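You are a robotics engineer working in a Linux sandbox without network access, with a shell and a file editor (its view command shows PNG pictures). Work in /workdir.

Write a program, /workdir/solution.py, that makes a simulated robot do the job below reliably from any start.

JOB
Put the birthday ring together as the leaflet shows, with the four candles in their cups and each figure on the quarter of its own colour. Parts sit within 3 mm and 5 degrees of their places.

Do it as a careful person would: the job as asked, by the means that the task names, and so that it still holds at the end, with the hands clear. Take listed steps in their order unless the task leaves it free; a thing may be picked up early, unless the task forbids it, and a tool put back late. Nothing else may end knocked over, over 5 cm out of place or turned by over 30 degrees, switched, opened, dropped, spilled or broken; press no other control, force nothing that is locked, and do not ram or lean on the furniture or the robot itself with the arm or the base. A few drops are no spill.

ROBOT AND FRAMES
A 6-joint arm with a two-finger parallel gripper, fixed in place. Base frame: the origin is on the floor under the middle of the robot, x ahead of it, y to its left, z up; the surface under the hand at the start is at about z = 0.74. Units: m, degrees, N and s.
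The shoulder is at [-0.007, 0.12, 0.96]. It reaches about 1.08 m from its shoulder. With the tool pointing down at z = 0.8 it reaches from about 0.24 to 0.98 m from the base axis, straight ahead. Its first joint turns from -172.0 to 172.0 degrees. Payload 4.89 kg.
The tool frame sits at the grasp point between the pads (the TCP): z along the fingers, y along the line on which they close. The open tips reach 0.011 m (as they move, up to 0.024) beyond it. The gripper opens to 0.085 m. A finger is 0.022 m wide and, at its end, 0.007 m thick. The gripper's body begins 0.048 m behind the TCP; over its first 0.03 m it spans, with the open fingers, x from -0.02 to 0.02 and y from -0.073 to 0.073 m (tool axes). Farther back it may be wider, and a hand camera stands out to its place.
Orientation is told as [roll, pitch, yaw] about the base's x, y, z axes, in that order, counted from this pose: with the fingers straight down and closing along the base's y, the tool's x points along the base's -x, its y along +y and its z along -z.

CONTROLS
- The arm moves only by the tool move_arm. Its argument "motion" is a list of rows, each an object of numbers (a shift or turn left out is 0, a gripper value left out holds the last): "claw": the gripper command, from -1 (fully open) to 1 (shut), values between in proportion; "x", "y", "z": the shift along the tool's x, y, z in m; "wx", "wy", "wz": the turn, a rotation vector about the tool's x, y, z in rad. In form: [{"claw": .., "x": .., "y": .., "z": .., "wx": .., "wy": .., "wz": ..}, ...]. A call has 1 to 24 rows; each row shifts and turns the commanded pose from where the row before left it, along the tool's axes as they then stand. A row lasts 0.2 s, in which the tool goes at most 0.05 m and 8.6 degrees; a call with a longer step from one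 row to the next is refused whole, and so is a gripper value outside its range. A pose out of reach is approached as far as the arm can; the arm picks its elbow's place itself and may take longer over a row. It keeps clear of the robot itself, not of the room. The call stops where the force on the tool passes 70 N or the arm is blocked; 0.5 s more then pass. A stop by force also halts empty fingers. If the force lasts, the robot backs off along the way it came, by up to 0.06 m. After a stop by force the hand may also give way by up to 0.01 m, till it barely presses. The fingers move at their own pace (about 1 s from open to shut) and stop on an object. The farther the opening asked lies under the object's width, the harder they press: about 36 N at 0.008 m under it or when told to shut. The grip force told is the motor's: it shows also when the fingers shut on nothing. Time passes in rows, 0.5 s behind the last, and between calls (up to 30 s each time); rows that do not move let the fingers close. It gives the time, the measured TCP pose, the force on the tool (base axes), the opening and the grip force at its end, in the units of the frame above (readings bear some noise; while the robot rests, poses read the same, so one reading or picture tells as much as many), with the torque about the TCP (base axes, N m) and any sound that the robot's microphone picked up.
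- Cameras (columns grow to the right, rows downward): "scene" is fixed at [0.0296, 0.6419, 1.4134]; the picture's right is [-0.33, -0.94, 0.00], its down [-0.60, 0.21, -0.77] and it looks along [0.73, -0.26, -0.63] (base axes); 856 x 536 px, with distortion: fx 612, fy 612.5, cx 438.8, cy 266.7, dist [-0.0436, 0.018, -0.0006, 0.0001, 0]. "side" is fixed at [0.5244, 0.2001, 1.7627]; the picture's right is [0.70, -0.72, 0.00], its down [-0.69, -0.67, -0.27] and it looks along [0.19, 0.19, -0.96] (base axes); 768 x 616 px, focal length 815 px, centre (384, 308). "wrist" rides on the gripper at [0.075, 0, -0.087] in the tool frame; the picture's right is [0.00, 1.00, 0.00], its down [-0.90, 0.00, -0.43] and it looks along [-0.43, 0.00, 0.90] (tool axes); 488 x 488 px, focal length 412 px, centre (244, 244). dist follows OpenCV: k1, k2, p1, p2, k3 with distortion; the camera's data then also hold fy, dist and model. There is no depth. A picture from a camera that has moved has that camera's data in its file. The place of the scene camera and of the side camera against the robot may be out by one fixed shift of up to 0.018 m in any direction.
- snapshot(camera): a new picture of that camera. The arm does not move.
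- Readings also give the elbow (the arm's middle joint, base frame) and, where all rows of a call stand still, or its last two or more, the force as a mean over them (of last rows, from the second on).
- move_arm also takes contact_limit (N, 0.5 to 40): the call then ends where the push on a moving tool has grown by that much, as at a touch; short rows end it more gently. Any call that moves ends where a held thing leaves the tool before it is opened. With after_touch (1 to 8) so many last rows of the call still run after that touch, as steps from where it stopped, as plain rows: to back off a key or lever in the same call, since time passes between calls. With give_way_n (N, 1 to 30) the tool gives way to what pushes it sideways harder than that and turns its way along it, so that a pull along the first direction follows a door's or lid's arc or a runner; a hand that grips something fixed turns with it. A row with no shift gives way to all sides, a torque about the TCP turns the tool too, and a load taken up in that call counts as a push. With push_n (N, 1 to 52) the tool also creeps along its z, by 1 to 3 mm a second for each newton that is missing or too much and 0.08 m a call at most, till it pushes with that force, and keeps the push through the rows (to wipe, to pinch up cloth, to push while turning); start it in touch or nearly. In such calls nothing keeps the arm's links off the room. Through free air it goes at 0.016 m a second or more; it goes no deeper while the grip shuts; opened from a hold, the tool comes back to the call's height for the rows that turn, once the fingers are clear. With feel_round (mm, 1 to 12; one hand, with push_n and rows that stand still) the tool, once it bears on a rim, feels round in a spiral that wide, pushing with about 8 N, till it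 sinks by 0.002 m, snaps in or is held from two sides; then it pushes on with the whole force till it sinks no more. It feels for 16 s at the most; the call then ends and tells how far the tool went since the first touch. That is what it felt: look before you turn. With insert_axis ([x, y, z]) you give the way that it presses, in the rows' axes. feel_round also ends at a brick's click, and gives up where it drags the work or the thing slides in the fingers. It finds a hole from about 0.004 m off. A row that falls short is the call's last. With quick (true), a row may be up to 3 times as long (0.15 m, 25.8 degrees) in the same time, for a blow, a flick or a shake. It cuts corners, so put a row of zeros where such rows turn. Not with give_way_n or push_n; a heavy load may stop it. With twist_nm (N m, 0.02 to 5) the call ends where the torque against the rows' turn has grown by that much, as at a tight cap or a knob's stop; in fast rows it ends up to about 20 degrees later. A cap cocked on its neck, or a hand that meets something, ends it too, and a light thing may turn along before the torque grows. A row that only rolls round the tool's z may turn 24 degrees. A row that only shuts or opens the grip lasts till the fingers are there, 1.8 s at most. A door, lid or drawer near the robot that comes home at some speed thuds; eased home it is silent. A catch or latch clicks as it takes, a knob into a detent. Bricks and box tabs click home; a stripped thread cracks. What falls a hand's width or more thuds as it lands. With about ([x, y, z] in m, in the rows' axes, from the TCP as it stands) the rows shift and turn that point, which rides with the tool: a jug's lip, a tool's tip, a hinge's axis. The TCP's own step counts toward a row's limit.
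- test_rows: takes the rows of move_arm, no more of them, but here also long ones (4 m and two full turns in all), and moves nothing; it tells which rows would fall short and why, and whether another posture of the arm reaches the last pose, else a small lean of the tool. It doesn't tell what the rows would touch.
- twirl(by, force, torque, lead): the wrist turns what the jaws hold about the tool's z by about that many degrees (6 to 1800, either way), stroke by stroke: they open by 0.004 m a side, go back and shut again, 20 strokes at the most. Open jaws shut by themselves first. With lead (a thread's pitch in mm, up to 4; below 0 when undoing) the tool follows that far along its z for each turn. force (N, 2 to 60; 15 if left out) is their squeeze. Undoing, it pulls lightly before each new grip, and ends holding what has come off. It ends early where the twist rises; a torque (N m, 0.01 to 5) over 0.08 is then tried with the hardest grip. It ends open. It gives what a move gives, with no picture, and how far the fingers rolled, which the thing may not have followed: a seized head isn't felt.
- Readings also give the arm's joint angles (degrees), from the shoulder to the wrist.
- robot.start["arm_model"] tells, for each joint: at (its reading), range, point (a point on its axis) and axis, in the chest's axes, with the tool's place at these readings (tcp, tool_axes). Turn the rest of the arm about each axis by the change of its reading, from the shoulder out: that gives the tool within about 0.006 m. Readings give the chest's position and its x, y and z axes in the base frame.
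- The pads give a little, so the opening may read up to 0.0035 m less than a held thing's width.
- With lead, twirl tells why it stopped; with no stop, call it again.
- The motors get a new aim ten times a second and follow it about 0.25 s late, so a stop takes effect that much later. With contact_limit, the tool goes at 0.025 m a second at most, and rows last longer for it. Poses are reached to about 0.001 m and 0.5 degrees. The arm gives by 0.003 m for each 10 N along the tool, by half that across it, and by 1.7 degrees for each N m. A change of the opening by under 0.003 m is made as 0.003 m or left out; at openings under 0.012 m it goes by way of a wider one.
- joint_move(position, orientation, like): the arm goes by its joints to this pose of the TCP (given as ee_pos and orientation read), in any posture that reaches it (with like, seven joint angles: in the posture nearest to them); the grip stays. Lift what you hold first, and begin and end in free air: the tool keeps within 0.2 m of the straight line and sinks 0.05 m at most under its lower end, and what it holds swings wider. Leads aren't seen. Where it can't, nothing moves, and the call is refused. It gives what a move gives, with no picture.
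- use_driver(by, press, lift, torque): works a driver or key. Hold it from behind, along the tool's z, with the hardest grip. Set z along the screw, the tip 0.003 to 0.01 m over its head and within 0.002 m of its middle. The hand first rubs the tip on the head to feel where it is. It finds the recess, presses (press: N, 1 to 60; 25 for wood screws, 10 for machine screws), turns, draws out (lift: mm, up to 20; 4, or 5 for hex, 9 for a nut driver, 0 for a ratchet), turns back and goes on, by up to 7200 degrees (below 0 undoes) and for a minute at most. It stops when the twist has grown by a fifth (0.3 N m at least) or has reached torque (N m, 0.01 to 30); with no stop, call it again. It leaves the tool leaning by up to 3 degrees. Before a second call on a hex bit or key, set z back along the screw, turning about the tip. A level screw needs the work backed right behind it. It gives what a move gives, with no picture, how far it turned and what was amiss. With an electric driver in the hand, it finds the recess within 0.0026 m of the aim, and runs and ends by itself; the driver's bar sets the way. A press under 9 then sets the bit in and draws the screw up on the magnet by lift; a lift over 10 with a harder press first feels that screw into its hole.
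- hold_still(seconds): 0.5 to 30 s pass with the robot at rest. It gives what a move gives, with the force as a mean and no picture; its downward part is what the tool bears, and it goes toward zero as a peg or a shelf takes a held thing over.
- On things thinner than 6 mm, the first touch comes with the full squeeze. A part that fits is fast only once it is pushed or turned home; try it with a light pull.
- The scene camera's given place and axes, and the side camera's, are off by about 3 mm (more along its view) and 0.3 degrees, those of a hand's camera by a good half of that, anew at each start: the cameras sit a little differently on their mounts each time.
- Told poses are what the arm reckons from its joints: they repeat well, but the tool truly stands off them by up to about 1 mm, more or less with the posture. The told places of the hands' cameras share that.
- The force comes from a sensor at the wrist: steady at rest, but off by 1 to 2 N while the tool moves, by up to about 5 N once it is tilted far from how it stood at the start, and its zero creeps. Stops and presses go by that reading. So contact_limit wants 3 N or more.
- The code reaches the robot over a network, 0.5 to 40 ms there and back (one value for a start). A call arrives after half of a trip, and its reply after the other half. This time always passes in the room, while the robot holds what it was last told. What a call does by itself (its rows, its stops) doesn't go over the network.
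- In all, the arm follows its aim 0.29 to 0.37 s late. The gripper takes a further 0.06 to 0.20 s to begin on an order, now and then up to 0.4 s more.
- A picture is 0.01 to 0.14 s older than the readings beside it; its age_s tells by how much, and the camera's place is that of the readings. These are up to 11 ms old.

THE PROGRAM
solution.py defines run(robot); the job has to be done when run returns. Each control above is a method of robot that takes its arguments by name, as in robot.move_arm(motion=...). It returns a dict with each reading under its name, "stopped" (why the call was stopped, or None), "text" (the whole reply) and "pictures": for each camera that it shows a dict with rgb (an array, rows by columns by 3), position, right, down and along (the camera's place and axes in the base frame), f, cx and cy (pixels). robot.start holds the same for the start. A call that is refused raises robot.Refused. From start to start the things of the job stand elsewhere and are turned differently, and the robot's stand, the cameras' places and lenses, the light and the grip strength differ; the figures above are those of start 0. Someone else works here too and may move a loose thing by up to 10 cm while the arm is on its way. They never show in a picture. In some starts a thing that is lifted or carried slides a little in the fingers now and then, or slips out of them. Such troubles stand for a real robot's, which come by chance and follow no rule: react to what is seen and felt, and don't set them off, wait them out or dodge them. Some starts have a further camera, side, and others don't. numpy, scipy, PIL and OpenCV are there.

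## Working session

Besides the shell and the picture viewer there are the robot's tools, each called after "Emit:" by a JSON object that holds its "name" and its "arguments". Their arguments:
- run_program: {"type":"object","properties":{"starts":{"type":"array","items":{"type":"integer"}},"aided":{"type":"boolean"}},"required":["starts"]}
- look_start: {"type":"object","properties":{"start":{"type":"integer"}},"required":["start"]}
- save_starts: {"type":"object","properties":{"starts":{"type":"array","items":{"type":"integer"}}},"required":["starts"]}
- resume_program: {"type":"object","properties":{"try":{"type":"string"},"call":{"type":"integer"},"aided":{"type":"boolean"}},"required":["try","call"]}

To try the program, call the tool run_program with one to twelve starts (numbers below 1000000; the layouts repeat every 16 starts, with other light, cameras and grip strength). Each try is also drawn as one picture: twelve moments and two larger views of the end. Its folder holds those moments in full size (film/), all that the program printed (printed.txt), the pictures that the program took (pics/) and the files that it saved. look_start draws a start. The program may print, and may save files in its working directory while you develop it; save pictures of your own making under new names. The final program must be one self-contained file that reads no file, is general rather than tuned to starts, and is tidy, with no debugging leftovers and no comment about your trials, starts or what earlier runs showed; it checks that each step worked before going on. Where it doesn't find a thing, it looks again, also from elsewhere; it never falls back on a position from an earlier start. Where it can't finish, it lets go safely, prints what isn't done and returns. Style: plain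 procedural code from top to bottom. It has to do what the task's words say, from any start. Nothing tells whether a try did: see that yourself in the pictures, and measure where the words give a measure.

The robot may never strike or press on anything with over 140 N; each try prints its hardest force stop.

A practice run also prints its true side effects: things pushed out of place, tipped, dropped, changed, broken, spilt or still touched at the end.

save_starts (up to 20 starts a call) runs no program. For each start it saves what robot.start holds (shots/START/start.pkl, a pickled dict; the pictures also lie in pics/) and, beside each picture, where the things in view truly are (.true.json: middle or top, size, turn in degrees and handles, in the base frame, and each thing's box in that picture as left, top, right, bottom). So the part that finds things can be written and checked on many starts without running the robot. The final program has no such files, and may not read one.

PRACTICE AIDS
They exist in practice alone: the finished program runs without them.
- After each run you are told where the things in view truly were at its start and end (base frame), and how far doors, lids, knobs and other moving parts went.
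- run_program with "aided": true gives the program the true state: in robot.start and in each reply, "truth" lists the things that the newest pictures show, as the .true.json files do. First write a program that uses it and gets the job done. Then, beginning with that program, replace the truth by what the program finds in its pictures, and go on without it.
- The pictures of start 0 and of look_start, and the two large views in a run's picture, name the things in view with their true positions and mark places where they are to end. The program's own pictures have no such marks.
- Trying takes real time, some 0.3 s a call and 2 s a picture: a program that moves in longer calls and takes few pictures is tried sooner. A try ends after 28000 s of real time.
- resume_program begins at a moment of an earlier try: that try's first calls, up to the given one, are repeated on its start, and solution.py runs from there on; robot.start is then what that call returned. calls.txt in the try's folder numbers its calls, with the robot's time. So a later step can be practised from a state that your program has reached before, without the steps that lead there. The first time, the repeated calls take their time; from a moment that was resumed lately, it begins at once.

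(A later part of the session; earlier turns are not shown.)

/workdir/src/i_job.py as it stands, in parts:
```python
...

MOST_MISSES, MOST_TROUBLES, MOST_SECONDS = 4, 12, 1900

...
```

View /workdir/runs/020_start208/film.png

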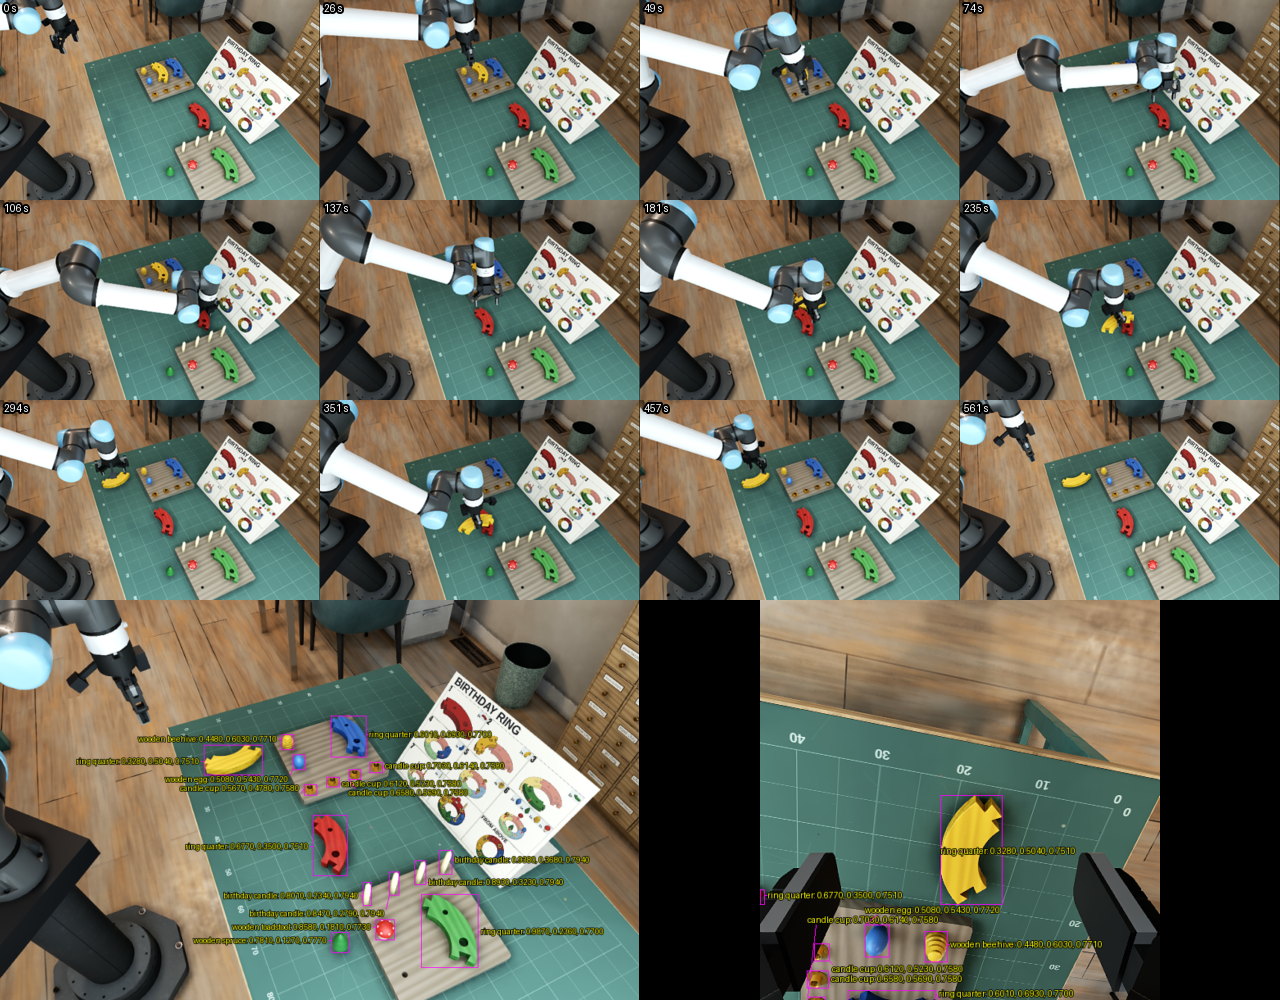

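```bash
cd /workdir; cat src/e_move.py src/f_plan.py
```

```text
# ---------------------------------------------------------------- the arm

# The wrist (m) and the upper arm (degrees) keep this clear of the robot's own stand.
NEAREST_WRIST, MOST_LEANING_BACK = 0.28, 14


class Trouble(Exception):
    """A step did not go as it should."""


def lose(part, how):
    """Marks a part as one to be looked for, and gives the trouble to raise."""
    part.update(lost=True, step=None)
    return Trouble("the %s %s" % (name_of(part), how))


def tool_axes(yaw, lean=0.0):
    """Fingers closing level and across the heading yaw, their tips swung towards it by lean."""
    return about_z(yaw) @ turn([0, -math.radians(lean), 0]) @ TOOL_DOWN


def angles_of(R):
    return Rotation.from_matrix(R @ TOOL_DOWN).as_euler("xyz", degrees=True)


def axes_of(angles):
    return Rotation.from_euler("xyz", angles, degrees=True).as_matrix() @ TOOL_DOWN


def measure_arm(start):
    """The arm's lengths, from the model that the robot gives."""
    model = start["arm_model"]
    points, axes = np.array(model["point"]), np.array(model["axis"])
    across = axes[1]
    upper, fore = (np.linalg.norm(np.cross(points[b] - points[a], across)) for a, b in ((1, 3), (3, 4)))
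    world["arm"] = dict(foot=np.array(start["chest position"]) + points[0], upper=upper, fore=fore,
                        offset=(points[5] - points[0]) @ across, wrist=abs((points[6] - points[5]) @ axes[5]),
                        hand=(np.array(model["tcp"]) - points[5]) @ axes[6], roll=model["range"][6][1])


def posture(p, R):
    """For a tool pose: the reach to spare, the first and the last joint's angle, and the wrist's three joints."""
    arm = world["arm"]
    centre = p - arm["hand"] * R[:, 2]
    out = centre - arm["foot"]
    first = bearing(out) - math.degrees(math.asin(min(1.0, arm["offset"] / math.hypot(out[0], out[1]))))
    across = heading(first + 90)
    onward = np.cross(R[:, 2], across)
    bend = np.linalg.norm(onward)
    onward = unit(onward)
    joint = centre - arm["wrist"] * onward
    span = joint - arm["offset"] * across - arm["foot"]
    stretch = np.linalg.norm(span)
    folded = (arm["upper"] ** 2 + stretch ** 2 - arm["fore"] ** 2) / (2 * arm["upper"] * stretch)
    leaning = math.atan2(span @ heading(first), span[2]) - math.acos(np.clip(folded, -1, 1))
    spare = min(arm["upper"] + arm["fore"] - stretch, 0.2 * (bend - 0.4), math.hypot(out[0], out[1]) - NEAREST_WRIST,
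                arm["upper"] * (leaning + math.radians(MOST_LEANING_BACK)))
    last = math.degrees(math.atan2(onward @ R[:, 1], -onward @ R[:, 0]))
    return spare, first, last, np.array([centre, joint, joint - arm["offset"] * across])


def reachable(p, R, spare=0.012):
    left, _, last, _ = posture(p, R)
    return left > spare and abs(last) < world["arm"]["roll"] - 700 * spare


def path_between(p0, R0, p1, R1, step=0.04, degrees=7.0):
    """Poses along the straight way between two, turning the way round that the last joint allows."""
    a0, a1 = angles_of(R0), angles_of(R1)
    (_, first0, last0, _), (_, first1, last1, _) = posture(p0, R0), posture(p1, R1)
    expected = (first1 - first0) - (last1 - last0)
    a1[2] = a0[2] + expected + wrapped(a1[2] - a0[2] - expected)
    count = max(1, math.ceil(max(np.linalg.norm(p1 - p0) / step, np.linalg.norm(a1 - a0) / degrees)))
    return [(p0 + (p1 - p0) * k / count, axes_of(a0 + (a1 - a0) * k / count)) for k in range(count + 1)]


def rows_along(poses):
    rows = []
    for (p0, R0), (p1, R1) in zip(poses, poses[1:]):
        values = [*((p1 - p0) @ R0), *turn_vector(R0.T @ R1)]
        rows.append({name: round(float(value), 8) for name, value in zip(("x", "y", "z", "wx", "wy", "wz"), values)})
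    return rows


def claw_for(opening):
    return float(np.clip(1 - 2 * opening / FULL_OPENING, -1, 1))


def take_readings(reply):
    world["told_at"] = np.array(reply["ee_pos"], float)
    world.update(at=world["told_at"] - world["bias"], axes=axes_of(reply["orientation"]),
                 opening=float(reply["grip_width"]), force=np.array(reply["ft_force"], float), time=reply["t"])
    return reply["stopped"]


def send(robot, poses, opening=None, **options):
    """Takes the commanded pose through these poses; returns why the arm was stopped, or None."""
    while poses:
        start = world["aim"]
        poses = path_between(*start, *poses[0], 0.045, 8.0)[1:-1] + poses
        chunk, poses = poses[:24], poses[24:]
        rows = rows_along([start] + chunk)
        if opening is not None:
            rows[0]["claw"] = claw_for(opening)
        reply = robot.move_arm(motion=rows, **options)
        stopped = take_readings(reply)
        p, R = chunk[-1]
        if stopped:
            way = unit(p - start[0])
            p = start[0] + way * (way @ (world["at"] - start[0]))
        world["aim"] = (p if np.linalg.norm(p - world["at"]) < 0.003 else world["at"],
                        R if np.linalg.norm(turn_vector(R.T @ world["axes"])) < 0.02 else world["axes"])
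        log("  move", len(rows), options, "t", reply["t"], world["at"].round(4), reply["orientation"], "err", ((world["at"] - chunk[-1][0]) * 1000).round(2), np.degrees(turn_vector(world["axes"] @ R.T)).round(2), "F", reply["ft_force"], reply["torque"], "w", reply["grip_width"], reply["grasp_force"], extra(reply)[:200])  # DEV
        check_hold()
        if stopped or np.linalg.norm(p - world["at"]) > (0.03 if poses else 0.008):
            return stopped or "out of reach"
    return None


def move_to(robot, p, R, opening=None, step=0.04, **options):
    """Goes straight to a pose; returns why it was stopped, or None."""
    return send(robot, path_between(*world["aim"], p, R, step)[1:], opening, **options)


def feel_to(robot, p, R, limit, step):
    """Goes slowly to a pose; says whether it touched something on the way."""
    return bool(move_to(robot, p, R, step=step, contact_limit=limit))


def set_opening(robot, opening):
    send(robot, [world["aim"]], opening)


def take_picture(robot):
    """A new view from the hand camera, which also tells the tool's pose more finely than the readings."""
    reply = robot.snapshot(camera="wrist")
    view = make_view(reply["pictures"]["wrist"], world["opening"])
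    view["load"] = load()
    world["at"], world["axes"] = tool_of(view)
    world["offsets"].append(world["told_at"] - world["at"])
    world["bias"] = np.median(world["offsets"], axis=0)
    keep_view(view, reply)  # DEV
    return view


# ---------------------------------------------------------------- keeping clear

def hand_boxes(opening):
    """The hand as boxes in the tool frame, as (low, high) corners; all but the pads have some room added."""
    half, tip = opening / 2, tip_reach(opening)
    boxes = [((-0.024, -half - 0.046, -0.08), (0.024, half + 0.046, -0.045)),
             ((-0.044, -0.044, -0.2), (0.044, 0.044, -0.074)),
             ((-0.068, -0.024, -0.13), (0.0, 0.024, -0.072)),
             ((0.04, -0.019, -0.125), (0.102, 0.019, -0.076))]
    for width, depth, front, back in ((0.011, 0.008, tip, tip - 0.02), (0.012, 0.019, tip - 0.014, tip - 0.04),
                                      (0.022, 0.034, tip - 0.036, -0.05)):
        boxes += [((-width, half, back), (width, half + depth, front)),
                  ((-width, -half - depth, back), (width, -half, front))]
    return np.array(boxes)


def distance_to_boxes(points, boxes):
    beyond = np.maximum(boxes[:, 0] - points[:, None], points[:, None] - boxes[:, 1])
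    return float(np.min(np.linalg.norm(np.maximum(beyond, 0), axis=2) + np.minimum(beyond.max(axis=2), 0)))


def ground_clearance(points):
    """How far points are clear of the table, the boards and the leaflet, above or beside them."""
    rise = points[:, 2] - ground_height(points, 0.002)
    for margin in (-0.002, -0.006):
        rise = np.maximum(rise, np.minimum(margin, points[:, 2] - ground_height(points, margin)))
    return float(rise.min())


def clearance(p, R, opening, parts, carried=None):
    """The least gap between the hand, with what it carries, and everything else."""
    boxes = hand_boxes(opening)
    shares = box_corners((0, 0.5, 1), (0, 0.5, 1), (0, 1))
    points = (boxes[:, None, 0] + shares * (boxes[:, None, 1] - boxes[:, None, 0])).reshape(-1, 3) @ R.T + p
    wrist = posture(p, R)[3]
    gap = min(ground_clearance(points), float(np.min(wrist[:, 2] - 0.075 - ground_height(wrist, 0.07))))
    load = None
    if carried is not None:
        load = to_base(carried, SHAPES[carried["kind"]]["skin"][::3]) @ R.T + p
        gap = min(gap, ground_clearance(load))
    for part in parts:
        if np.linalg.norm(middle_of(part) - p) < 0.4:
            skin = to_base(part, SHAPES[part["kind"]]["skin"][::2])
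            gap = min(gap, distance_to_boxes((skin - p) @ R, boxes),
                      float(np.linalg.norm(skin[:, None] - wrist, axis=2).min()) - 0.075)
            if load is not None and np.linalg.norm(middle_of(part) - p) < 0.22:
                gap = min(gap, float(np.linalg.norm(skin[::2, None] - load, axis=2).min()) - 0.003)
    return gap


def standing_parts():
    """The parts that are not in the hand."""
    return [part for part in world["parts"] if part is not world["held"]]


def load():
    """The part in the fingers, in the tool's frame; or None."""
    return world["in_hand"] if world["held"] is not None else None


def raised(p, R, height):
    """The place at this height over p, drawn in or out as far as the arm's reach asks."""
    above = np.array([p[0], p[1], max(p[2], height)])
    for _ in range(60):
        if posture(above, R)[0] > 0.008:
            break
        out = (above - world["arm"]["foot"]) * [1, 1, 0]
        above = above + math.copysign(0.005, 0.62 - np.linalg.norm(out)) * unit(out)
    return above


def travel(robot, p, R, opening=None):
    """Goes to a pose in free air: up as far as need be, across, and down."""
    start, start_axes = world["aim"]
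    width = max(world["opening"], opening or 0.0)
    carried = load()
    needed = min(0.02, *(clearance(*pose, width, standing_parts(), carried) - 0.002
                         for pose in ((start, start_axes), (p, R))))
    for height in np.arange(min(start[2], p[2]), world["table"] + 0.36, 0.015):
        high_start, high_end = raised(start, start_axes, height), raised(p, R, height)
        across = [(raised(q, Q, 0.0), Q) for q, Q in path_between(high_start, start_axes, high_end, R, 0.03)]
        if all(clearance(q, Q, width, standing_parts(), carried) > needed for q, Q in across[::-1]):
            break
    poses = [(start, start_axes)]
    for q, Q in across[:1] + across + across[-1:] + [(p, R)]:
        poses += path_between(*poses[-1], q, Q, 0.04, 7.5)[1:]
    stopped = send(robot, poses[1:] + [(p, R)], opening)
    if 0.004 < np.linalg.norm(world["at"] - p) < 0.02:
        stopped = move_to(robot, p, R)
    if stopped or np.linalg.norm(world["at"] - p) > 0.004:
        raise Trouble("the arm did not get through: %s" % stopped)


def check_hold():
    """Raises if the part that should be in the fingers is gone."""
    part = world["held"]
    if part is not None and world["opening"] < world["held_width"] - 0.0045:
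        part.update(carried_to(world["in_hand"], world["at"], world["axes"]))
        world["held"] = None
        raise lose(part, "slipped out of the fingers")


# ---------------------------------------------------------------- choosing grips

# Where a turned part is gripped: height on it, width there, the most of the pads that lies beyond
# that height, and the height of what the finger tips must stay above (all in mm).
GRIPS = {"cup": (9.0, 16.8, 6.0, 1.2), "egg": (17.0, 32.2, 12.0, 0.0), "beehive": (9.6, 33.2, 8.0, 0.0),
         "spruce": (10.0, 36.2, 8.0, 0.0), "toadstool": (25.0, 37.8, 12.0, 0.0), "candle": (56.0, 12.7, 21.0, 0.0)}
FINGER_ROOM = 0.016


def width_of(part):
    return RING_OUTER - RING_INNER if part["kind"] == "quarter" else GRIPS[part["kind"]][1] * MM


def lies(part):
    return tilt_of(part["R"]) > 28


def grip_pose(part, grip):
    """The tool's pose for a grip: (turn about the part, lean, where along it).

    On a lying part, the pads' foremost corner stays clear of what goes into the hole.
    """
    yaw, lean, where = grip
    tip = tip_reach(width_of(part))
    sine, cosine = abs(math.sin(math.radians(lean))), math.cos(math.radians(lean))
    if part["kind"] == "quarter":
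        R = part["R"] @ tool_axes(where - 90 + yaw, lean)
        tips = to_base(part, (RING_MIDDLE - 0.0005) * heading(where) + (0.004 + 0.011 * sine) * UP)
        return tips - tip * R[:, 2] + 0.008 * (R[:, 2] + cosine * part["R"][:, 2]), R
    height, _, depth, floor = (value * MM for value in GRIPS[part["kind"]])
    axis = part["R"][:, 2]
    if not lies(part):
        R = swing(UP, axis) @ tool_axes(yaw, lean)
        depth = min(depth, (height - floor - 0.0025 - 0.011 * sine) / cosine)
        return part["p"] + height * axis + (depth - tip) * R[:, 2], R
    R = tool_axes(bearing(axis) + yaw, lean)
    if part["kind"] == "cup" and axis @ R[:, 2] > 0:
        axis = -axis
    edge = -math.copysign(0.011, R[:, 0] @ axis) * R[:, 0]
    corner = edge + depth * R[:, 2]
    corner *= min(1.0, (height - floor - 0.002) / max(-corner @ axis, 1e-6))
    tips = part["p"] + (height + where * MM) * axis + corner - edge
    ends = tips + box_corners((-0.011, 0.011), np.array([-0.5, 0, 0.5]) * (width_of(part) + 0.03), (0,)) @ R.T
    too_deep = np.max(top_under(ends) + 0.002 - ends[:, 2]) / cosine
    return tips - (tip + np.clip(too_deep, 0.0, corner @ R[:, 2] - 0.002)) * R[:, 2], R


def possible_grips(part):
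    """All grips to be considered, each with what speaks against it."""
    if part["kind"] == "quarter":
        return [(0.05 * abs(lean) + 0.04 * abs(where - 90), (yaw, lean, where)) for yaw in (0, 180)
                for lean in range(-25, 26, 5) for where in (90, 82, 98, 106, 114)]
    if lies(part):
        places = (0, 12, -14, -28) if part["kind"] == "candle" else (0,)
        return [(0.01 * abs(lean) + 0.01 * abs(where), (yaw, lean, where)) for yaw in (0, 180)
                for lean in range(-55, 56, 5) for where in places]
    most = 15 if part["kind"] == "cup" else 30
    return [(0.05 * abs(lean) + 0.002 * abs(wrapped(yaw - bearing(part["p"]))), (yaw, lean, 0))
            for yaw in range(0, 360, 15) for lean in range(-most, most + 1, 5)]


def tool_for(in_hand, target, yaw=None):
    """The tool pose that brings the part in the hand to its target; a turned part with the hand at yaw."""
    if in_hand["kind"] == "quarter":
        R = target["R"] @ in_hand["R"].T
    else:
        R = swing(TOOL_DOWN @ in_hand["R"][:, 2], target["R"][:, 2]) @ TOOL_DOWN
        R = turn(target["R"][:, 2] * math.radians(yaw - angles_of(R)[2])) @ R
    return place_for(in_hand, target, R), R


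def place_for(in_hand, target, R):
    """Where the TCP must be, with the axes R, for the foot of the part in the hand to be at its target."""
    foot = SHAPES[in_hand["kind"]]["foot"]
    return to_base(target, foot) - R @ to_base(in_hand, foot)


def pose_cost(p, R, part, others):
    """What speaks against gripping or letting go at this pose; infinite if it cannot be done."""
    if not (reachable(p, R) and reachable(p + 0.045 * UP, R, 0.007) and reachable(p - 0.07 * R[:, 2], R, 0.005)):
        return math.inf
    opening = width_of(part) + FINGER_ROOM
    gap = min(clearance(p, R, opening, others), clearance(p - 0.025 * R[:, 2], R, opening, others))
    beside = clearance(p + 0.012 * UP, R, opening + 0.008, others)
    if gap < -0.005:
        return math.inf
    return 1500 * max(0.0, 0.0015 - gap) + 150 * max(0.0, 0.01 - beside) + 40 * max(0.0, 0.03 - posture(p, R)[0])


def best_setting(in_hand, target, others):
    """The best way to hold the hand at the target: its cost and the hand's yaw."""
    if in_hand["kind"] == "quarter":
        return pose_cost(*tool_for(in_hand, target), in_hand, others), None
    inward = bearing(world["site"]["p"] - target["p"])
    best = (math.inf, None)
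    if tilt_of(in_hand["R"]) < 118:
        return best
    for turned in (0, 180, 15, -15, 165, -165, 30, -30, 150, -150, 50, -50, 130, -130, 70, -70, 110, -110, 90, -90):
        cost = 0.01 * min(abs(turned), 180 - abs(turned))
        if cost >= best[0]:
            break
        cost += pose_cost(*tool_for(in_hand, target, inward + turned), in_hand, others)
        if cost < best[0]:
            best = (cost, inward + turned)
    return best


def choose_grip(part, target):
    """The best grip that picks the part up and brings it to the target, if any: its cost, and the grip or None."""
    others = others_than(part)
    avoid = [grip for place, grip in world["failed_grips"] if np.linalg.norm(place - middle_of(part)) < 0.005]
    best, settings = (math.inf, None), {}
    for cost, grip in sorted(possible_grips(part)):
        if cost >= best[0]:
            break
        p, R = grip_pose(part, grip)
        cost += pose_cost(p, R, part, others)
        cost += 2.0 * sum(abs(wrapped(grip[0] - g[0])) + 3 * math.dist(grip[1:], g[1:]) < 40 for g in avoid)
        if cost >= best[0]:
            continue
        key = grip if part["kind"] == "quarter" or lies(part) else grip[1]
        if key not in settings:
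            in_hand = relative(part, p, R)
            settings[key] = 0.03 * (180 - tilt_of(in_hand["R"])) * lies(part)
            if target is not None:
                settings[key] += best_setting(in_hand, target, others)[0]
        if cost + settings[key] < best[0]:
            best = (cost + settings[key], grip)
    return best


def room_for_ring(centre, others):
    """How much room a ring with its middle here has to the boards, the leaflet, the table's edge and the parts."""
    room = float(sample(world["on_table"].astype(np.float32), cell_of(centre)[None, None])[0, 0]) - 0.02
    for radius in np.arange(0.04, 0.2, 0.01):
        circle = centre + radius * np.array([heading(a) for a in range(0, 360, 10)])
        if ground_height(circle).max() > world["table"]:
            room = min(room, radius - 0.005)
            break
    for part in others:
        skin = to_base(part, SHAPES[part["kind"]]["skin"][::4])
        room = min(room, float(np.linalg.norm((skin - centre)[:, :2], axis=1).min()))
    return room - RING_OUTER


def choose_site():
    """A free place for the ring, well within reach, and turned so that every quarter can be set in."""
    red = quarter_of("red")
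    others = others_than(red)
    sites = []
    for offset in box_corners(np.arange(-0.45, 0.451, 0.02), np.arange(-0.45, 0.451, 0.02), (0,)):
        centre = red["p"] * [1, 1, 0] + world["table"] * UP + offset
        reach = level_distance(centre, world["arm"]["foot"])
        if 0.45 < reach < 0.76:
            room = room_for_ring(centre, others)
            sites.append((60 * max(0.0, 0.055 - room) + 500 * max(0.0, 0.012 - room) + 20 * max(0.0, abs(reach - 0.6) - 0.04)
                          + 2 * np.linalg.norm(offset), tuple(centre)))
    centre = np.array(min(sites)[1])
    best = (math.inf, None)
    for turned in (0, 20, -20, 40, -40, 60, -60, 90, -90):
        cost = 0.01 * abs(turned)
        if cost >= best[0]:
            break
        yaw = bearing(red["R"][:, 0]) + turned
        for k, colour in enumerate(RING_ORDER):
            if quarter_of(colour) is not None and cost < best[0]:
                cost += min(50.0, choose_grip(quarter_of(colour), dict(p=centre, R=about_z(yaw + 90 * k)))[0])
        if cost < best[0]:
            best = (cost, dict(p=centre, R=about_z(yaw)))
    return best[1]
```

```bash
cd /workdir && cat src/b_shapes.py src/c_vision.py; cat build.sh
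```

```text
# ---------------------------------------------------------------- shapes of the parts

def quarter_outline():
    """Corners of a quarter, counter-clockwise: outer arc, tail, inner arc, socket."""
    def joint(angle, sizes, outward):
        neck, end, length, gap = (s * MM for s in sizes)
        radial, onward = heading(angle), heading(angle + 90)
        face = gap if outward > 0 else -gap
        points = [(-neck, face), (-end, length), (end, length), (neck, face)][::outward]
        return [radial * (RING_MIDDLE + r) + onward * t for r, t in points]

    def arc(radius):
        first, last = 45 + math.degrees(SOCKET[3] * MM / radius), 135 - math.degrees(TAIL[3] * MM / radius)
        return [radius * heading(a) for a in np.linspace(first, last, 31)]

    return np.array(arc(RING_OUTER) + joint(135, TAIL, -1) + arc(RING_INNER)[::-1] + joint(45, SOCKET, 1))


def quarter_shape():
    corners = quarter_outline()
    points, tangents = [], []
    for a, b in zip(corners, np.roll(corners, -1, axis=0)):
        length = np.linalg.norm(b - a)
        margin = 1.2 * MM / length if length > 0.007 else 0.0
        count = max(1, round(length / (1.6 * MM)))
        for share in margin + (1 - 2 * margin) * (np.arange(count) + 0.5) / count:
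            points.append(a + share * (b - a))
            tangents.append(unit(b - a))
    rims, rim_tangents = [], []
    for angle, radius in ((CUP_HOLE_ANGLE, CUP_HOLE_RADIUS), (FIGURE_HOLE_ANGLE, FIGURE_HOLE_RADIUS)):
        for a in np.linspace(0, 360, round(radius * 4000), endpoint=False):
            rims.append(RING_MIDDLE * heading(angle) + radius * heading(a) + (RING_HEIGHT - HOLE_BEVEL) * UP)
            rim_tangents.append(heading(a - 90))
    inside = np.array([r * heading(a) for r in (0.069, 0.079, 0.090, 0.101, 0.111) for a in np.linspace(47, 133, 21)])
    holes = RING_MIDDLE * np.array([heading(CUP_HOLE_ANGLE), heading(FIGURE_HOLE_ANGLE), heading(49)])
    inside = inside[np.linalg.norm(inside[:, None] - holes, axis=2).min(axis=1) > 0.0125]
    skin = np.vstack([np.array(points)[::2] + z * UP for z in (0, RING_HEIGHT / 2, RING_HEIGHT)]
                     + [inside + RING_HEIGHT * UP])
    return dict(corners=corners, points=np.array(points), tangents=np.array(tangents), rims=np.array(rims),
                rim_tangents=np.array(rim_tangents), inside=inside + RING_HEIGHT * UP, skin=skin,
                middle=RING_MIDDLE * heading(90) + RING_HEIGHT / 2 * UP, foot=RING_MIDDLE * math.sqrt(0.5) * heading(90))


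def turned_shape(kind):
    profile = np.array(PROFILES[kind], float) * MM
    steps = np.diff(profile, axis=0)
    normals = unit(np.stack([steps[:, 1], -steps[:, 0]], axis=1))
    circles, lines, skin = [], [], []
    for i in range(1, len(profile) - 1):
        radius, height = profile[i]
        if normals[i - 1, 0] * normals[i, 1] > normals[i - 1, 1] * normals[i, 0]:
            for a in np.linspace(0, 2 * math.pi, max(4, round(radius * 6000)), endpoint=False):
                circles.append((radius, height, a, *normals[i - 1], *normals[i]))
    for start, step, normal in zip(profile, steps, normals):
        count = max(1, round(np.linalg.norm(step) / (1.05 * MM)))
        for k in range(count):
            radius, height = start + step * (k + 0.5) / count
            lines.append((radius, height, *normal))
            if k % 4 == 0:
                skin += [radius * heading(a) + height * UP for a in range(0, 360, 30)]
    hoops = np.array([[r * heading(a) + z * UP for a in range(0, 360, 12)] for r, z in profile])
    return dict(profile=profile, circles=np.array(circles), lines=np.array(lines), hoops=hoops,
                skin=np.array(skin), middle=UP * (profile[0, 1] + profile[-1, 1]) / 2, foot=UP * profile[0, 1])


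SHAPES = {kind: turned_shape(kind) for kind in PROFILES}
SHAPES["quarter"] = quarter_shape()


def new_part(kind, colour, p, R):
    """A part at place p with axes R."""
    return dict(kind=kind, colour=colour, p=np.array(p, float), R=np.array(R, float))


def name_of(part):
    return part["colour"] + " quarter" if part["kind"] == "quarter" else part["kind"]


def to_base(part, points):
    return points @ part["R"].T + part["p"]


def middle_of(part):
    return to_base(part, SHAPES[part["kind"]]["middle"])


def relative(part, p, R):
    """The part in the frame that stands at p with axes R."""
    return dict(part, p=(part["p"] - p) @ R, R=R.T @ part["R"])


def carried_to(part, p, R):
    """A part given in some frame, when that frame stands at p with axes R."""
    return dict(part, p=p + R @ part["p"], R=R @ part["R"])


def move_along(parts, before, after):
    """Moves the parts as a frame has moved from one pose to another."""
    spin = turn(turn_vector(after["R"] @ before["R"].T))
    shift = after["p"] - spin @ before["p"]
    for part in parts:
        part.update(carried_to(part, shift, spin))


def quarter_contour(eye):
    """Edges of a quarter as seen from eye: points, tangents and whether each borders on the background."""
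    shape = SHAPES["quarter"]
    points, tangents = shape["points"], shape["tangents"]
    facing = np.sum(np.cross(tangents, UP) * unit(eye - points), axis=1)
    top, foot = facing < 0.0, facing > 0.03
    return (np.vstack([points[top] + (RING_HEIGHT - EDGE_BEVEL) * UP, points[foot] + EDGE_BEVEL * UP, shape["rims"]]),
            np.vstack([tangents[top], tangents[foot], shape["rim_tangents"]]),
            np.repeat(["outline", "foot", "hole"], [top.sum(), foot.sum(), len(shape["rims"])]))


def turned_contour(kind, eye):
    """The same for a turned part: arcs of its circles, and the lines where its sides turn away."""
    radius, height, angle, ra, za, rb, zb = SHAPES[kind]["circles"].T
    radial = np.stack([np.cos(angle), np.sin(angle), 0 * angle], axis=1)
    out, rise = radial @ eye - radius, eye[2] - height
    below, above = ra * out + za * rise > 0, rb * out + zb * rise > 0
    edge = below != above
    points = [(radial * radius[:, None] + height[:, None] * UP)[edge]]
    tangents = [(np.cross(UP, radial) * np.where(above, 1, -1)[:, None])[edge]]
    radius, height, nr, nz = SHAPES[kind]["lines"].T
    cosine = (nr * radius + nz * (height - eye[2])) / (nr * math.hypot(eye[0], eye[1]) + 1e-12)
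    side = np.abs(cosine) < 0.98
    for sign in (1, -1):
        angle = math.atan2(eye[1], eye[0]) + sign * np.arccos(cosine[side])
        radial = np.stack([np.cos(angle), np.sin(angle), 0 * angle], axis=1)
        points.append(radial * radius[side, None] + height[side, None] * UP)
        tangents.append(sign * (nr[side, None] * UP - nz[side, None] * radial))
    points, tangents = np.vstack(points), np.vstack(tangents)
    sorts = np.full(len(points), "brass" if kind == "cup" else "outline", "U7")
    if kind == "toadstool":
        sorts[points[:, 2] < 0.024] = "pale"
    if kind != "candle" and kind != "cup":
        sorts[points[:, 2] < -0.0001] = "peg"
    if kind == "cup" and eye[2] > 0.4 * np.linalg.norm(eye):
        radial = np.array([heading(bearing(eye) + a) for a in range(-117, 118, 9)])
        points = np.vstack([points, CUP_BORE * radial + SHAPES[kind]["profile"][-1, 1] * UP])
        tangents, sorts = np.vstack([tangents, np.cross(radial, UP)]), np.append(sorts, ["hole"] * len(radial))
    return points, tangents, sorts


# ---------------------------------------------------------------- pictures

# What is known about the room and the robot; filled in as the job goes on.
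world = {}


def make_view(picture, opening):
    """A picture of the hand camera, with the camera's told place and the opening of the fingers."""
    axes = Rotation.from_matrix(np.array([picture["right"], picture["down"], picture["along"]], float)).as_matrix()
    return dict(rgb=np.asarray(picture["rgb"]), told_at=np.array(picture["position"], float), told_axes=axes,
                f=float(picture["f"]), centre=np.array([picture["cx"], picture["cy"]], float) - 0.5,
                opening=opening, load=None, maps={})


def camera_of(view):
    """The camera's place and axes, corrected for how it sits on its mount."""
    mount = world["mount"]
    return view["told_at"] + mount[:3] @ view["told_axes"], turn(-mount[3:]) @ view["told_axes"]


def tool_of(view):
    """The tool's pose when the picture was taken."""
    along = unit(CAMERA_ALONG)
    R = view["told_axes"].T @ np.array([[0.0, 1.0, 0.0], np.cross(along, [0.0, 1.0, 0.0]), along])
    return view["told_at"] - R @ CAMERA_AT, R


def seen_from_tool(view):
    """The view in the tool's own frame, for measuring the part in the shade of the fingers."""
    p, R = tool_of(view)
    return dict(view, told_at=(view["told_at"] - p) @ R, told_axes=view["told_axes"] @ R, load=None, shaded=True,
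                maps={})


def project(view, points):
    eye, axes = camera_of(view)
    local = (points - eye) @ axes.T
    return view["centre"] + view["f"] * local[..., :2] / np.maximum(local[..., 2:], 0.005)


def sample(image, pixels, outside=0.0):
    """Values of an image at pixel positions of any shape."""
    flat = np.clip(pixels, -1e4, 1e4).reshape(-1, pixels.shape[-2], 2).astype(np.float32)
    values = cv2.remap(image, flat, None, cv2.INTER_LINEAR, borderMode=cv2.BORDER_CONSTANT, borderValue=outside)
    return values.reshape(pixels.shape[:-1] + image.shape[2:])


def balanced(view):
    if "rgb" not in view["maps"]:
        view["maps"]["rgb"] = cv2.GaussianBlur(view["rgb"].astype(np.float32), (0, 0), 0.6) * world["gains"]
    return view["maps"]["rgb"]


def colour_map(view, colour):
    """For each pixel, how much it looks like this colour, from 0 to 1."""
    maps = view["maps"]
    if "hsv" not in maps:
        maps["hsv"] = cv2.split(cv2.cvtColor(balanced(view) / 255, cv2.COLOR_RGB2HSV))
    if colour not in maps:
        hue, saturation, value = maps["hsv"]
        middle, spread, strength, brightness = COLOURS[colour]
        likeness = ramp(np.abs(wrapped(hue - middle)), spread + 8, spread)
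        maps[colour] = (likeness * ramp(saturation, *strength) * ramp(value, *brightness)).astype(np.float32)
        if colour == "cream":
            glaring = ramp(balanced(view)[..., :2].min(axis=2), 205, 230)
            maps[colour] = np.maximum(maps[colour], glaring) * ramp(saturation, 0.56, 0.46)
    return maps[colour]


def fill_hull(mask, pixels):
    hull = cv2.convexHull(np.clip(pixels * 8, -3e4, 3e4).astype(np.int32))
    cv2.fillConvexPoly(mask, hull, 1, shift=3)


def finger_mask(view):
    """The pixels that the gripper covers, with what it carries."""
    if "fingers" not in view["maps"]:
        p, R = tool_of(view)
        half, tip = view["opening"] / 2, tip_reach(view["opening"])
        mask = np.zeros(view["rgb"].shape[:2], np.uint8)
        for side in (1, -1):
            pad = box_corners((-0.0115, 0.0115), (side * half, side * (half + 0.008)), (tip + 0.001, tip - 0.04))
            back = box_corners((-0.009, 0.009), (side * half, side * (half + 0.017)), (tip - 0.02,))
            link = box_corners((-0.014, 0.019), (side * half, side * (half + 0.032)), (tip - 0.041,))
            knuckle = box_corners((-0.02, 0.02), (side * 0.004, side * 0.075), (-0.05,))
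            fill_hull(mask, project(view, np.vstack([pad, back]) @ R.T + p))
            fill_hull(mask, project(view, np.vstack([back, link]) @ R.T + p))
            fill_hull(mask, project(view, np.vstack([link, knuckle]) @ R.T + p))
        if view["load"] is not None:
            mask |= cv2.dilate(part_mask(view, carried_to(view["load"], p, R)), np.ones((5, 5), np.uint8))
        view["maps"]["fingers"] = cv2.dilate(mask, np.ones((5, 5), np.uint8))
    return view["maps"]["fingers"]


def part_mask(view, part, lowest=-1.0):
    """The pixels that a part covers; of a turned part, only what is above the height lowest on it."""
    mask = np.zeros(view["rgb"].shape[:2], np.uint8)
    shape = SHAPES[part["kind"]]
    if part["kind"] == "quarter":
        for z in np.linspace(0, RING_HEIGHT, 8):
            pixels = project(view, to_base(part, shape["corners"] + z * UP))
            cv2.fillPoly(mask, [np.clip(pixels * 8, -3e4, 3e4).astype(np.int32)], 1, shift=3)
    else:
        hoops = shape["hoops"].copy()
        hoops[..., 2] = np.maximum(hoops[..., 2], lowest)
        pixels = project(view, to_base(part, hoops))
        for i in range(len(pixels) - 1):
            fill_hull(mask, pixels[i:i + 2].reshape(-1, 2))
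    return mask


def sunk_below(part):
    """Up to which height on it a turned part is hidden in its hole."""
    return 0.0 if part.get("sunk") else -1.0


def visible_contour(view, part, others):
    """The edges of a part that this view should show: points, pixels, outward normals and sorts."""
    eye = camera_of(view)[0]
    local_eye = (eye - part["p"]) @ part["R"]
    if part["kind"] == "quarter":
        points, tangents, sorts = quarter_contour(local_eye)
        keep = np.ones(len(points), bool)
    else:
        points, tangents, sorts = turned_contour(part["kind"], local_eye)
        keep = points[:, 2] >= sunk_below(part) - 1e-6
    base = to_base(part, points)
    pixels = project(view, base)
    along = unit(project(view, to_base(part, points + 1e-4 * tangents)) - pixels)
    normals = np.stack([-along[:, 1], along[:, 0]], axis=1)
    keep &= np.all((pixels > 6) & (pixels < np.array(view["rgb"].shape[1::-1]) - 7), axis=1)
    if not keep.any():
        return base[keep], pixels[keep], normals[keep], sorts[keep]
    own = part_mask(view, part, sunk_below(part))
    keep &= (sample(own, pixels + 2.2 * normals) == 0) | (sorts == "hole")
    keep &= sample(finger_mask(view), pixels) == 0
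    if view.get("shaded") and part["kind"] == "candle":
        keep &= (base[:, 2] > tip_reach(view["opening"])) | (points[:, 2] > 0.074)
    for other in others:
        reach = 0.11 if other["kind"] == "quarter" else 0.06
        offset = middle_of(other) - eye
        if np.linalg.norm(np.cross(unit(base - eye), offset), axis=1).min() > reach:
            continue
        covered = sample(cv2.dilate(part_mask(view, other, sunk_below(other)), np.ones((5, 5), np.uint8)), pixels) > 0
        if other["kind"] == "quarter":
            keep &= ~(covered & ((base - other["p"]) @ other["R"][:, 2] < RING_HEIGHT - 0.003))
        else:
            skin = to_base(other, SHAPES[other["kind"]]["skin"][::5])
            nearest = np.argmax(unit(base - eye) @ unit(skin - eye).T, axis=1)
            keep &= ~(covered & (np.linalg.norm(skin[nearest] - eye, axis=1) < np.linalg.norm(base - eye, axis=1) + 0.012))
    return base[keep], pixels[keep], normals[keep], sorts[keep]


def find_edges(view, colour, pixels, normals, sorts, span):
    """Along each normal, the offset in pixels of the likeliest edge of the part, and the trust in it."""
    steps = np.arange(-span - 4, span + 4.1, 0.5)
    lines = pixels[:, None] + steps[None, :, None] * normals[:, None]
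    sideways = normals[:, None, ::-1] * [1, -1]
    rgb = sum(sample(balanced(view), lines + k * sideways) for k in (-1, 0, 1)) / 3
    like = sample(colour_map(view, colour), lines)
    if colour == "yellow":
        like = np.maximum(like, 0.8 * ramp(rgb[..., :2].min(axis=2), 215, 240))
    brass = (sorts == "brass")[:, None]
    if brass.any():
        red, green, blue = np.moveaxis(rgb, 2, 0)
        like = np.maximum(like, brass * ramp(blue / (green + 1), 0.8, 0.66) * ramp(red / (green + 1), 0.62, 0.74))
    pale = (sorts == "pale") | (sorts == "peg")
    if pale.any():
        red, green = rgb[pale, :, 0], rgb[pale, :, 1]
        like[pale] = ramp(red / (green + 1), 0.85, 0.95) * ramp(red, 50, 80)
    if view.get("shaded") and colour == "cream":
        like = np.maximum(ramp(rgb[..., 0] / (rgb[..., 1] + 1), 0.78, 0.9), ramp(rgb.max(axis=2), 50, 30))
    elif view.get("shaded"):
        like = np.maximum(like, 0.7 * ramp(rgb.max(axis=2), 50, 30) * (sorts != "hole")[:, None])
    slope = np.linalg.norm(rgb[:, 9:-7] - rgb[:, 7:-9], axis=2)
    before = np.linalg.norm(rgb[:, 8:-8] - rgb[:, 6:-10], axis=2)
    after = np.linalg.norm(rgb[:, 10:-6] - rgb[:, 8:-8], axis=2)
    within = (like[:, 2:-14] + like[:, 4:-12]) / 2
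    beyond = (like[:, 12:-4] + like[:, 14:-2]) / 2
    light = rgb.sum(axis=2)
    darker = ramp(light[:, 13:-3] / (light[:, 3:-13] + 1), 0.85, 0.55)
    fitting = np.where((sorts == "hole")[:, None], within * darker, within * (1 - 0.75 * beyond))
    score = fitting * slope / (slope + 12) * ((slope >= before) & (slope > after))
    best = np.argmax(score * np.exp(-0.6 * (steps[8:-8] / span) ** 2), axis=1)
    at = (np.arange(len(best)), best)
    shift = 0.25 * (before[at] - after[at]) / np.minimum(before[at] - 2 * slope[at] + after[at], -1e-6)
    trust = ramp(score[at], 0.06, 0.45) * np.where(sorts == "foot", 0.4, 1.0)
    return steps[8:-8][best] + np.clip(shift, -0.25, 0.25), trust


def edge_rows(view, part, others, span):
    """One equation for each edge point: how its pixel moves with the point, the miss, and the trust."""
    points, pixels, normals, sorts = visible_contour(view, part, others)
    if len(points) == 0:
        return points, points, np.zeros(0), np.zeros(0)
    miss, trust = find_edges(view, part["colour"], pixels, normals, sorts, span)
    eye, axes = camera_of(view)
    depth = (points - eye) @ axes[2]
    slant = np.sum(normals * (pixels - view["centre"]), axis=1)
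    return points, (view["f"] * normals @ axes[:2] - slant[:, None] * axes[2]) / depth[:, None], miss, trust


def fit_part(part, views, freedom, others=(), spans=(8, 5, 3, 2), joined=(), mount_freedom=None):
    """Moves the part till its outline lies on the edges in the views; returns the share that does.

    freedom is how far it may shift (mm) and turn (degrees) along and about the three axes. The joined
    parts are fitted with it as one piece. With mount_freedom, the camera's seat is found at the same time.
    """
    group = [part, *joined]
    limits = np.concatenate([freedom, mount_freedom if mount_freedom is not None else np.zeros(6)])
    stiffness = np.diag(1 / (np.maximum(limits, 1e-3) * np.tile([MM] * 3 + [math.radians(1)] * 3, 2)) ** 2)
    total = np.concatenate([np.zeros(6), world["mount"] if mount_freedom is not None else np.zeros(6)])
    share = 0.0
    for span in spans:
        pivot, rows, misses, trusts = np.mean([middle_of(member) for member in group], axis=0), [], [], []
        for view in views:
            eye, axes = camera_of(view)
            for member in group:
                hiding = [other for other in [*others, *group] if other is not member]
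                points, pull, miss, trust = edge_rows(view, member, hiding, span)
                rows.append(np.hstack([pull, np.cross(points - pivot, pull),
                                       -pull @ axes.T, -np.cross(points - eye, pull) @ axes.T]))
                misses.append(miss)
                trusts.append(trust)
        part["seen"] = sum(len(miss) for miss in misses)
        if part["seen"] < 12:
            return 0.0
        rows, miss, trust = np.vstack(rows), np.concatenate(misses), np.concatenate(trusts)
        step = np.zeros(12)
        for scale in (0.6 * span, 0.35 * span, 0.25 * span, 0.2 * span):
            weight = 0.3 * trust / (1 + ((miss - rows @ step) / scale) ** 2) ** 2
            normal = rows.T * weight @ rows + stiffness
            step = np.linalg.solve(normal, rows.T * weight @ miss - stiffness @ total)
        total += step
        move_along(group, dict(p=pivot, R=np.eye(3)), dict(p=pivot + step[:3], R=turn(step[3:6])))
        if mount_freedom is not None:
            world["mount"] = total[6:].copy()
        share = float(np.mean((np.abs(miss - rows @ step) < 1.2) & (trust > 0.1)))
    return share
#!/bin/bash
# build.sh [final]
cd /workdir
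if [ "$1" = final ]; then cat src/*.py | grep -v '# DEV$' > solution.py
else cat src/*.py dev/devhead.py $1 > solution.py; fi
python3 -m py_compile solution.py && wc -l solution.py
```

```bash
cd /workdir && sed -i 's/MOST_SECONDS = 4, 12, 1900/MOST_SECONDS = 4, 12, 2500/' src/i_job.py && ./build.sh final && grep -n -E "log\(|pickle|time\.|truth|DEV|open\(|keep_view|extra\(" solution.py; cat > dev/lint.py <<'EOF'
import ast,re,builtins,sys
src=open('/workdir/solution.py').read()
t=ast.parse(src)
defs=set()
for n in t.body:
    if isinstance(n,(ast.FunctionDef,ast.ClassDef)): defs.add(n.name)
    elif isinstance(n,ast.Assign):
        for x in ast.walk(n.targets[0]):
            if isinstance(x,ast.Name): defs.add(x.id)
    elif isinstance(n,ast.Import): defs|={a.asname or a.name for a in n.names}
    elif isinstance(n,ast.ImportFrom): defs|={a.asname or a.name for a in n.names}
loads={x.id for x in ast.walk(t) if isinstance(x,ast.Name) and isinstance(x.ctx,ast.Load)}
print('unused globals',sorted(defs-loads))
for f in t.body:
    if isinstance(f,ast.FunctionDef):
        st={x.id for x in ast.walk(f) if isinstance(x,ast.Name) and isinstance(x.ctx,ast.Store)}
        ar={a.arg for x in ast.walk(f) if isinstance(x,ast.arguments) for a in x.args+([x.vararg] if x.vararg else [])+([x.kwarg] if x.kwarg else [])}
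        inner={x.name for x in ast.walk(f) if isinstance(x,ast.FunctionDef)}|{x.name for x in ast.walk(f) if isinstance(x,ast.ExceptHandler)}
        ld={x.id for x in ast.walk(f) if isinstance(x,ast.Name) and isinstance(x.ctx,ast.Load)}
        u=(st|ar)-ld-{'_'}
        if u: print(f.name,'unused',u)
        m=ld-st-ar-inner-defs-set(dir(builtins))
        if m: print(f.name,'UNDEFINED',m)
        sh=(st|ar)&defs
        if sh: print(f.name,'shadows',sh)
print('long lines',[i+1 for i,l in enumerate(src.splitlines()) if len(l)>120])
keys=set(re.findall(r'SHAPES\[[^\]]*\]\]?\["(\w+)"\]|shape\["(\w+)"\]',src))
print(sorted({a or b for a,b in keys}))
EOF
python3 dev/lint.py
```

```text
1950 solution.py
477:    parts are fitted with it as one piece. With mount_freedom, the camera's seat is found at the same time.
unused globals ['run']
largest_patch unused {'count'}
map_table unused {'count'}
map_table shadows {'raised'}
find_quarter unused {'count'}
clearance shadows {'load'}
choose_part unused {'cost'}
long lines [166, 420, 756, 1246, 1279, 1375, 1376, 1825]
['circles', 'corners', 'foot', 'hoops', 'lines', 'middle', 'points', 'profile', 'rim_tangents', 'rims', 'skin', 'tangents']
```

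```bash
cd /workdir && grep -n 'inside' src/*.py | cut -c1-170; for n in 166 420 756 1246 1279 1375 1376 1825; do sed -n ${n}p solution.py; done; grep -n 'world\["survey"\]\|"gripped"\]\|world\["force"\]' src/*.py | cut -c1-150
```

```text
src/b_shapes.py:35:    inside = np.array([r * heading(a) for r in (0.069, 0.079, 0.090, 0.101, 0.111) for a in np.linspace(47, 133, 21)])
src/b_shapes.py:37:    inside = inside[np.linalg.norm(inside[:, None] - holes, axis=2).min(axis=1) > 0.0125]
src/b_shapes.py:39:                     + [inside + RING_HEIGHT * UP])
src/b_shapes.py:41:                rim_tangents=np.array(rim_tangents), inside=inside + RING_HEIGHT * UP, skin=skin,
src/d_find.py:166:    inside = np.all((pixel > 10) & (pixel < np.array(view["rgb"].shape[1::-1]) - 10))
src/d_find.py:167:    return bool(inside) and np.linalg.norm(middle_of(part) - view["told_at"]) < 0.55
                middle=RING_MIDDLE * heading(90) + RING_HEIGHT / 2 * UP, foot=RING_MIDDLE * math.sqrt(0.5) * heading(90))
            keep &= ~(covered & (np.linalg.norm(skin[nearest] - eye, axis=1) < np.linalg.norm(base - eye, axis=1) + 0.012))
        rests = [(90 + math.degrees((foot - tip) / 0.08), 0.8 * foot + 0.2 * tip + 0.0063) for foot in tops for tip in tops]
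            sites.append((60 * max(0.0, 0.055 - room) + 500 * max(0.0, 0.012 - room) + 20 * max(0.0, abs(reach - 0.6) - 0.04)
        _, peak, _, cell = cv2.minMaxLoc(cv2.GaussianBlur(from_above(view, colour_map(view, colour), 0.03), (0, 0), 8) * mat)
            move_along(trials, quarter, dict(p=np.append(found["p"][:2], world["table"]), R=about_z(bearing(found["R"][:, 0]))))
            share = fit_part(trials[0], near, [6, 6, 0, 0, 0, 8], others_than(*members), (14, 10, 7, 5, 3, 2), trials[1:])
            spots.append((0.05 * abs(reach - 0.58) + 0.02 * level_distance(spot, world["at"]) - min(room, 0.13), tuple(spot)))
src/g_look.py:169:    world["survey"] = views
src/g_look.py:218:        refit(part, nearest_views(world["survey"], part))
src/i_job.py:95:    straight = dict(felt, R=world["gripped"], p=to_base(felt, foot) - world["gripped"] @ foot)
src/i_job.py:163:        log("SET", name_of(world["held"]), limit, "left", ((world["at"] - place_for(world["in_hand"], seat, world["axes"])) * 1000).r
```

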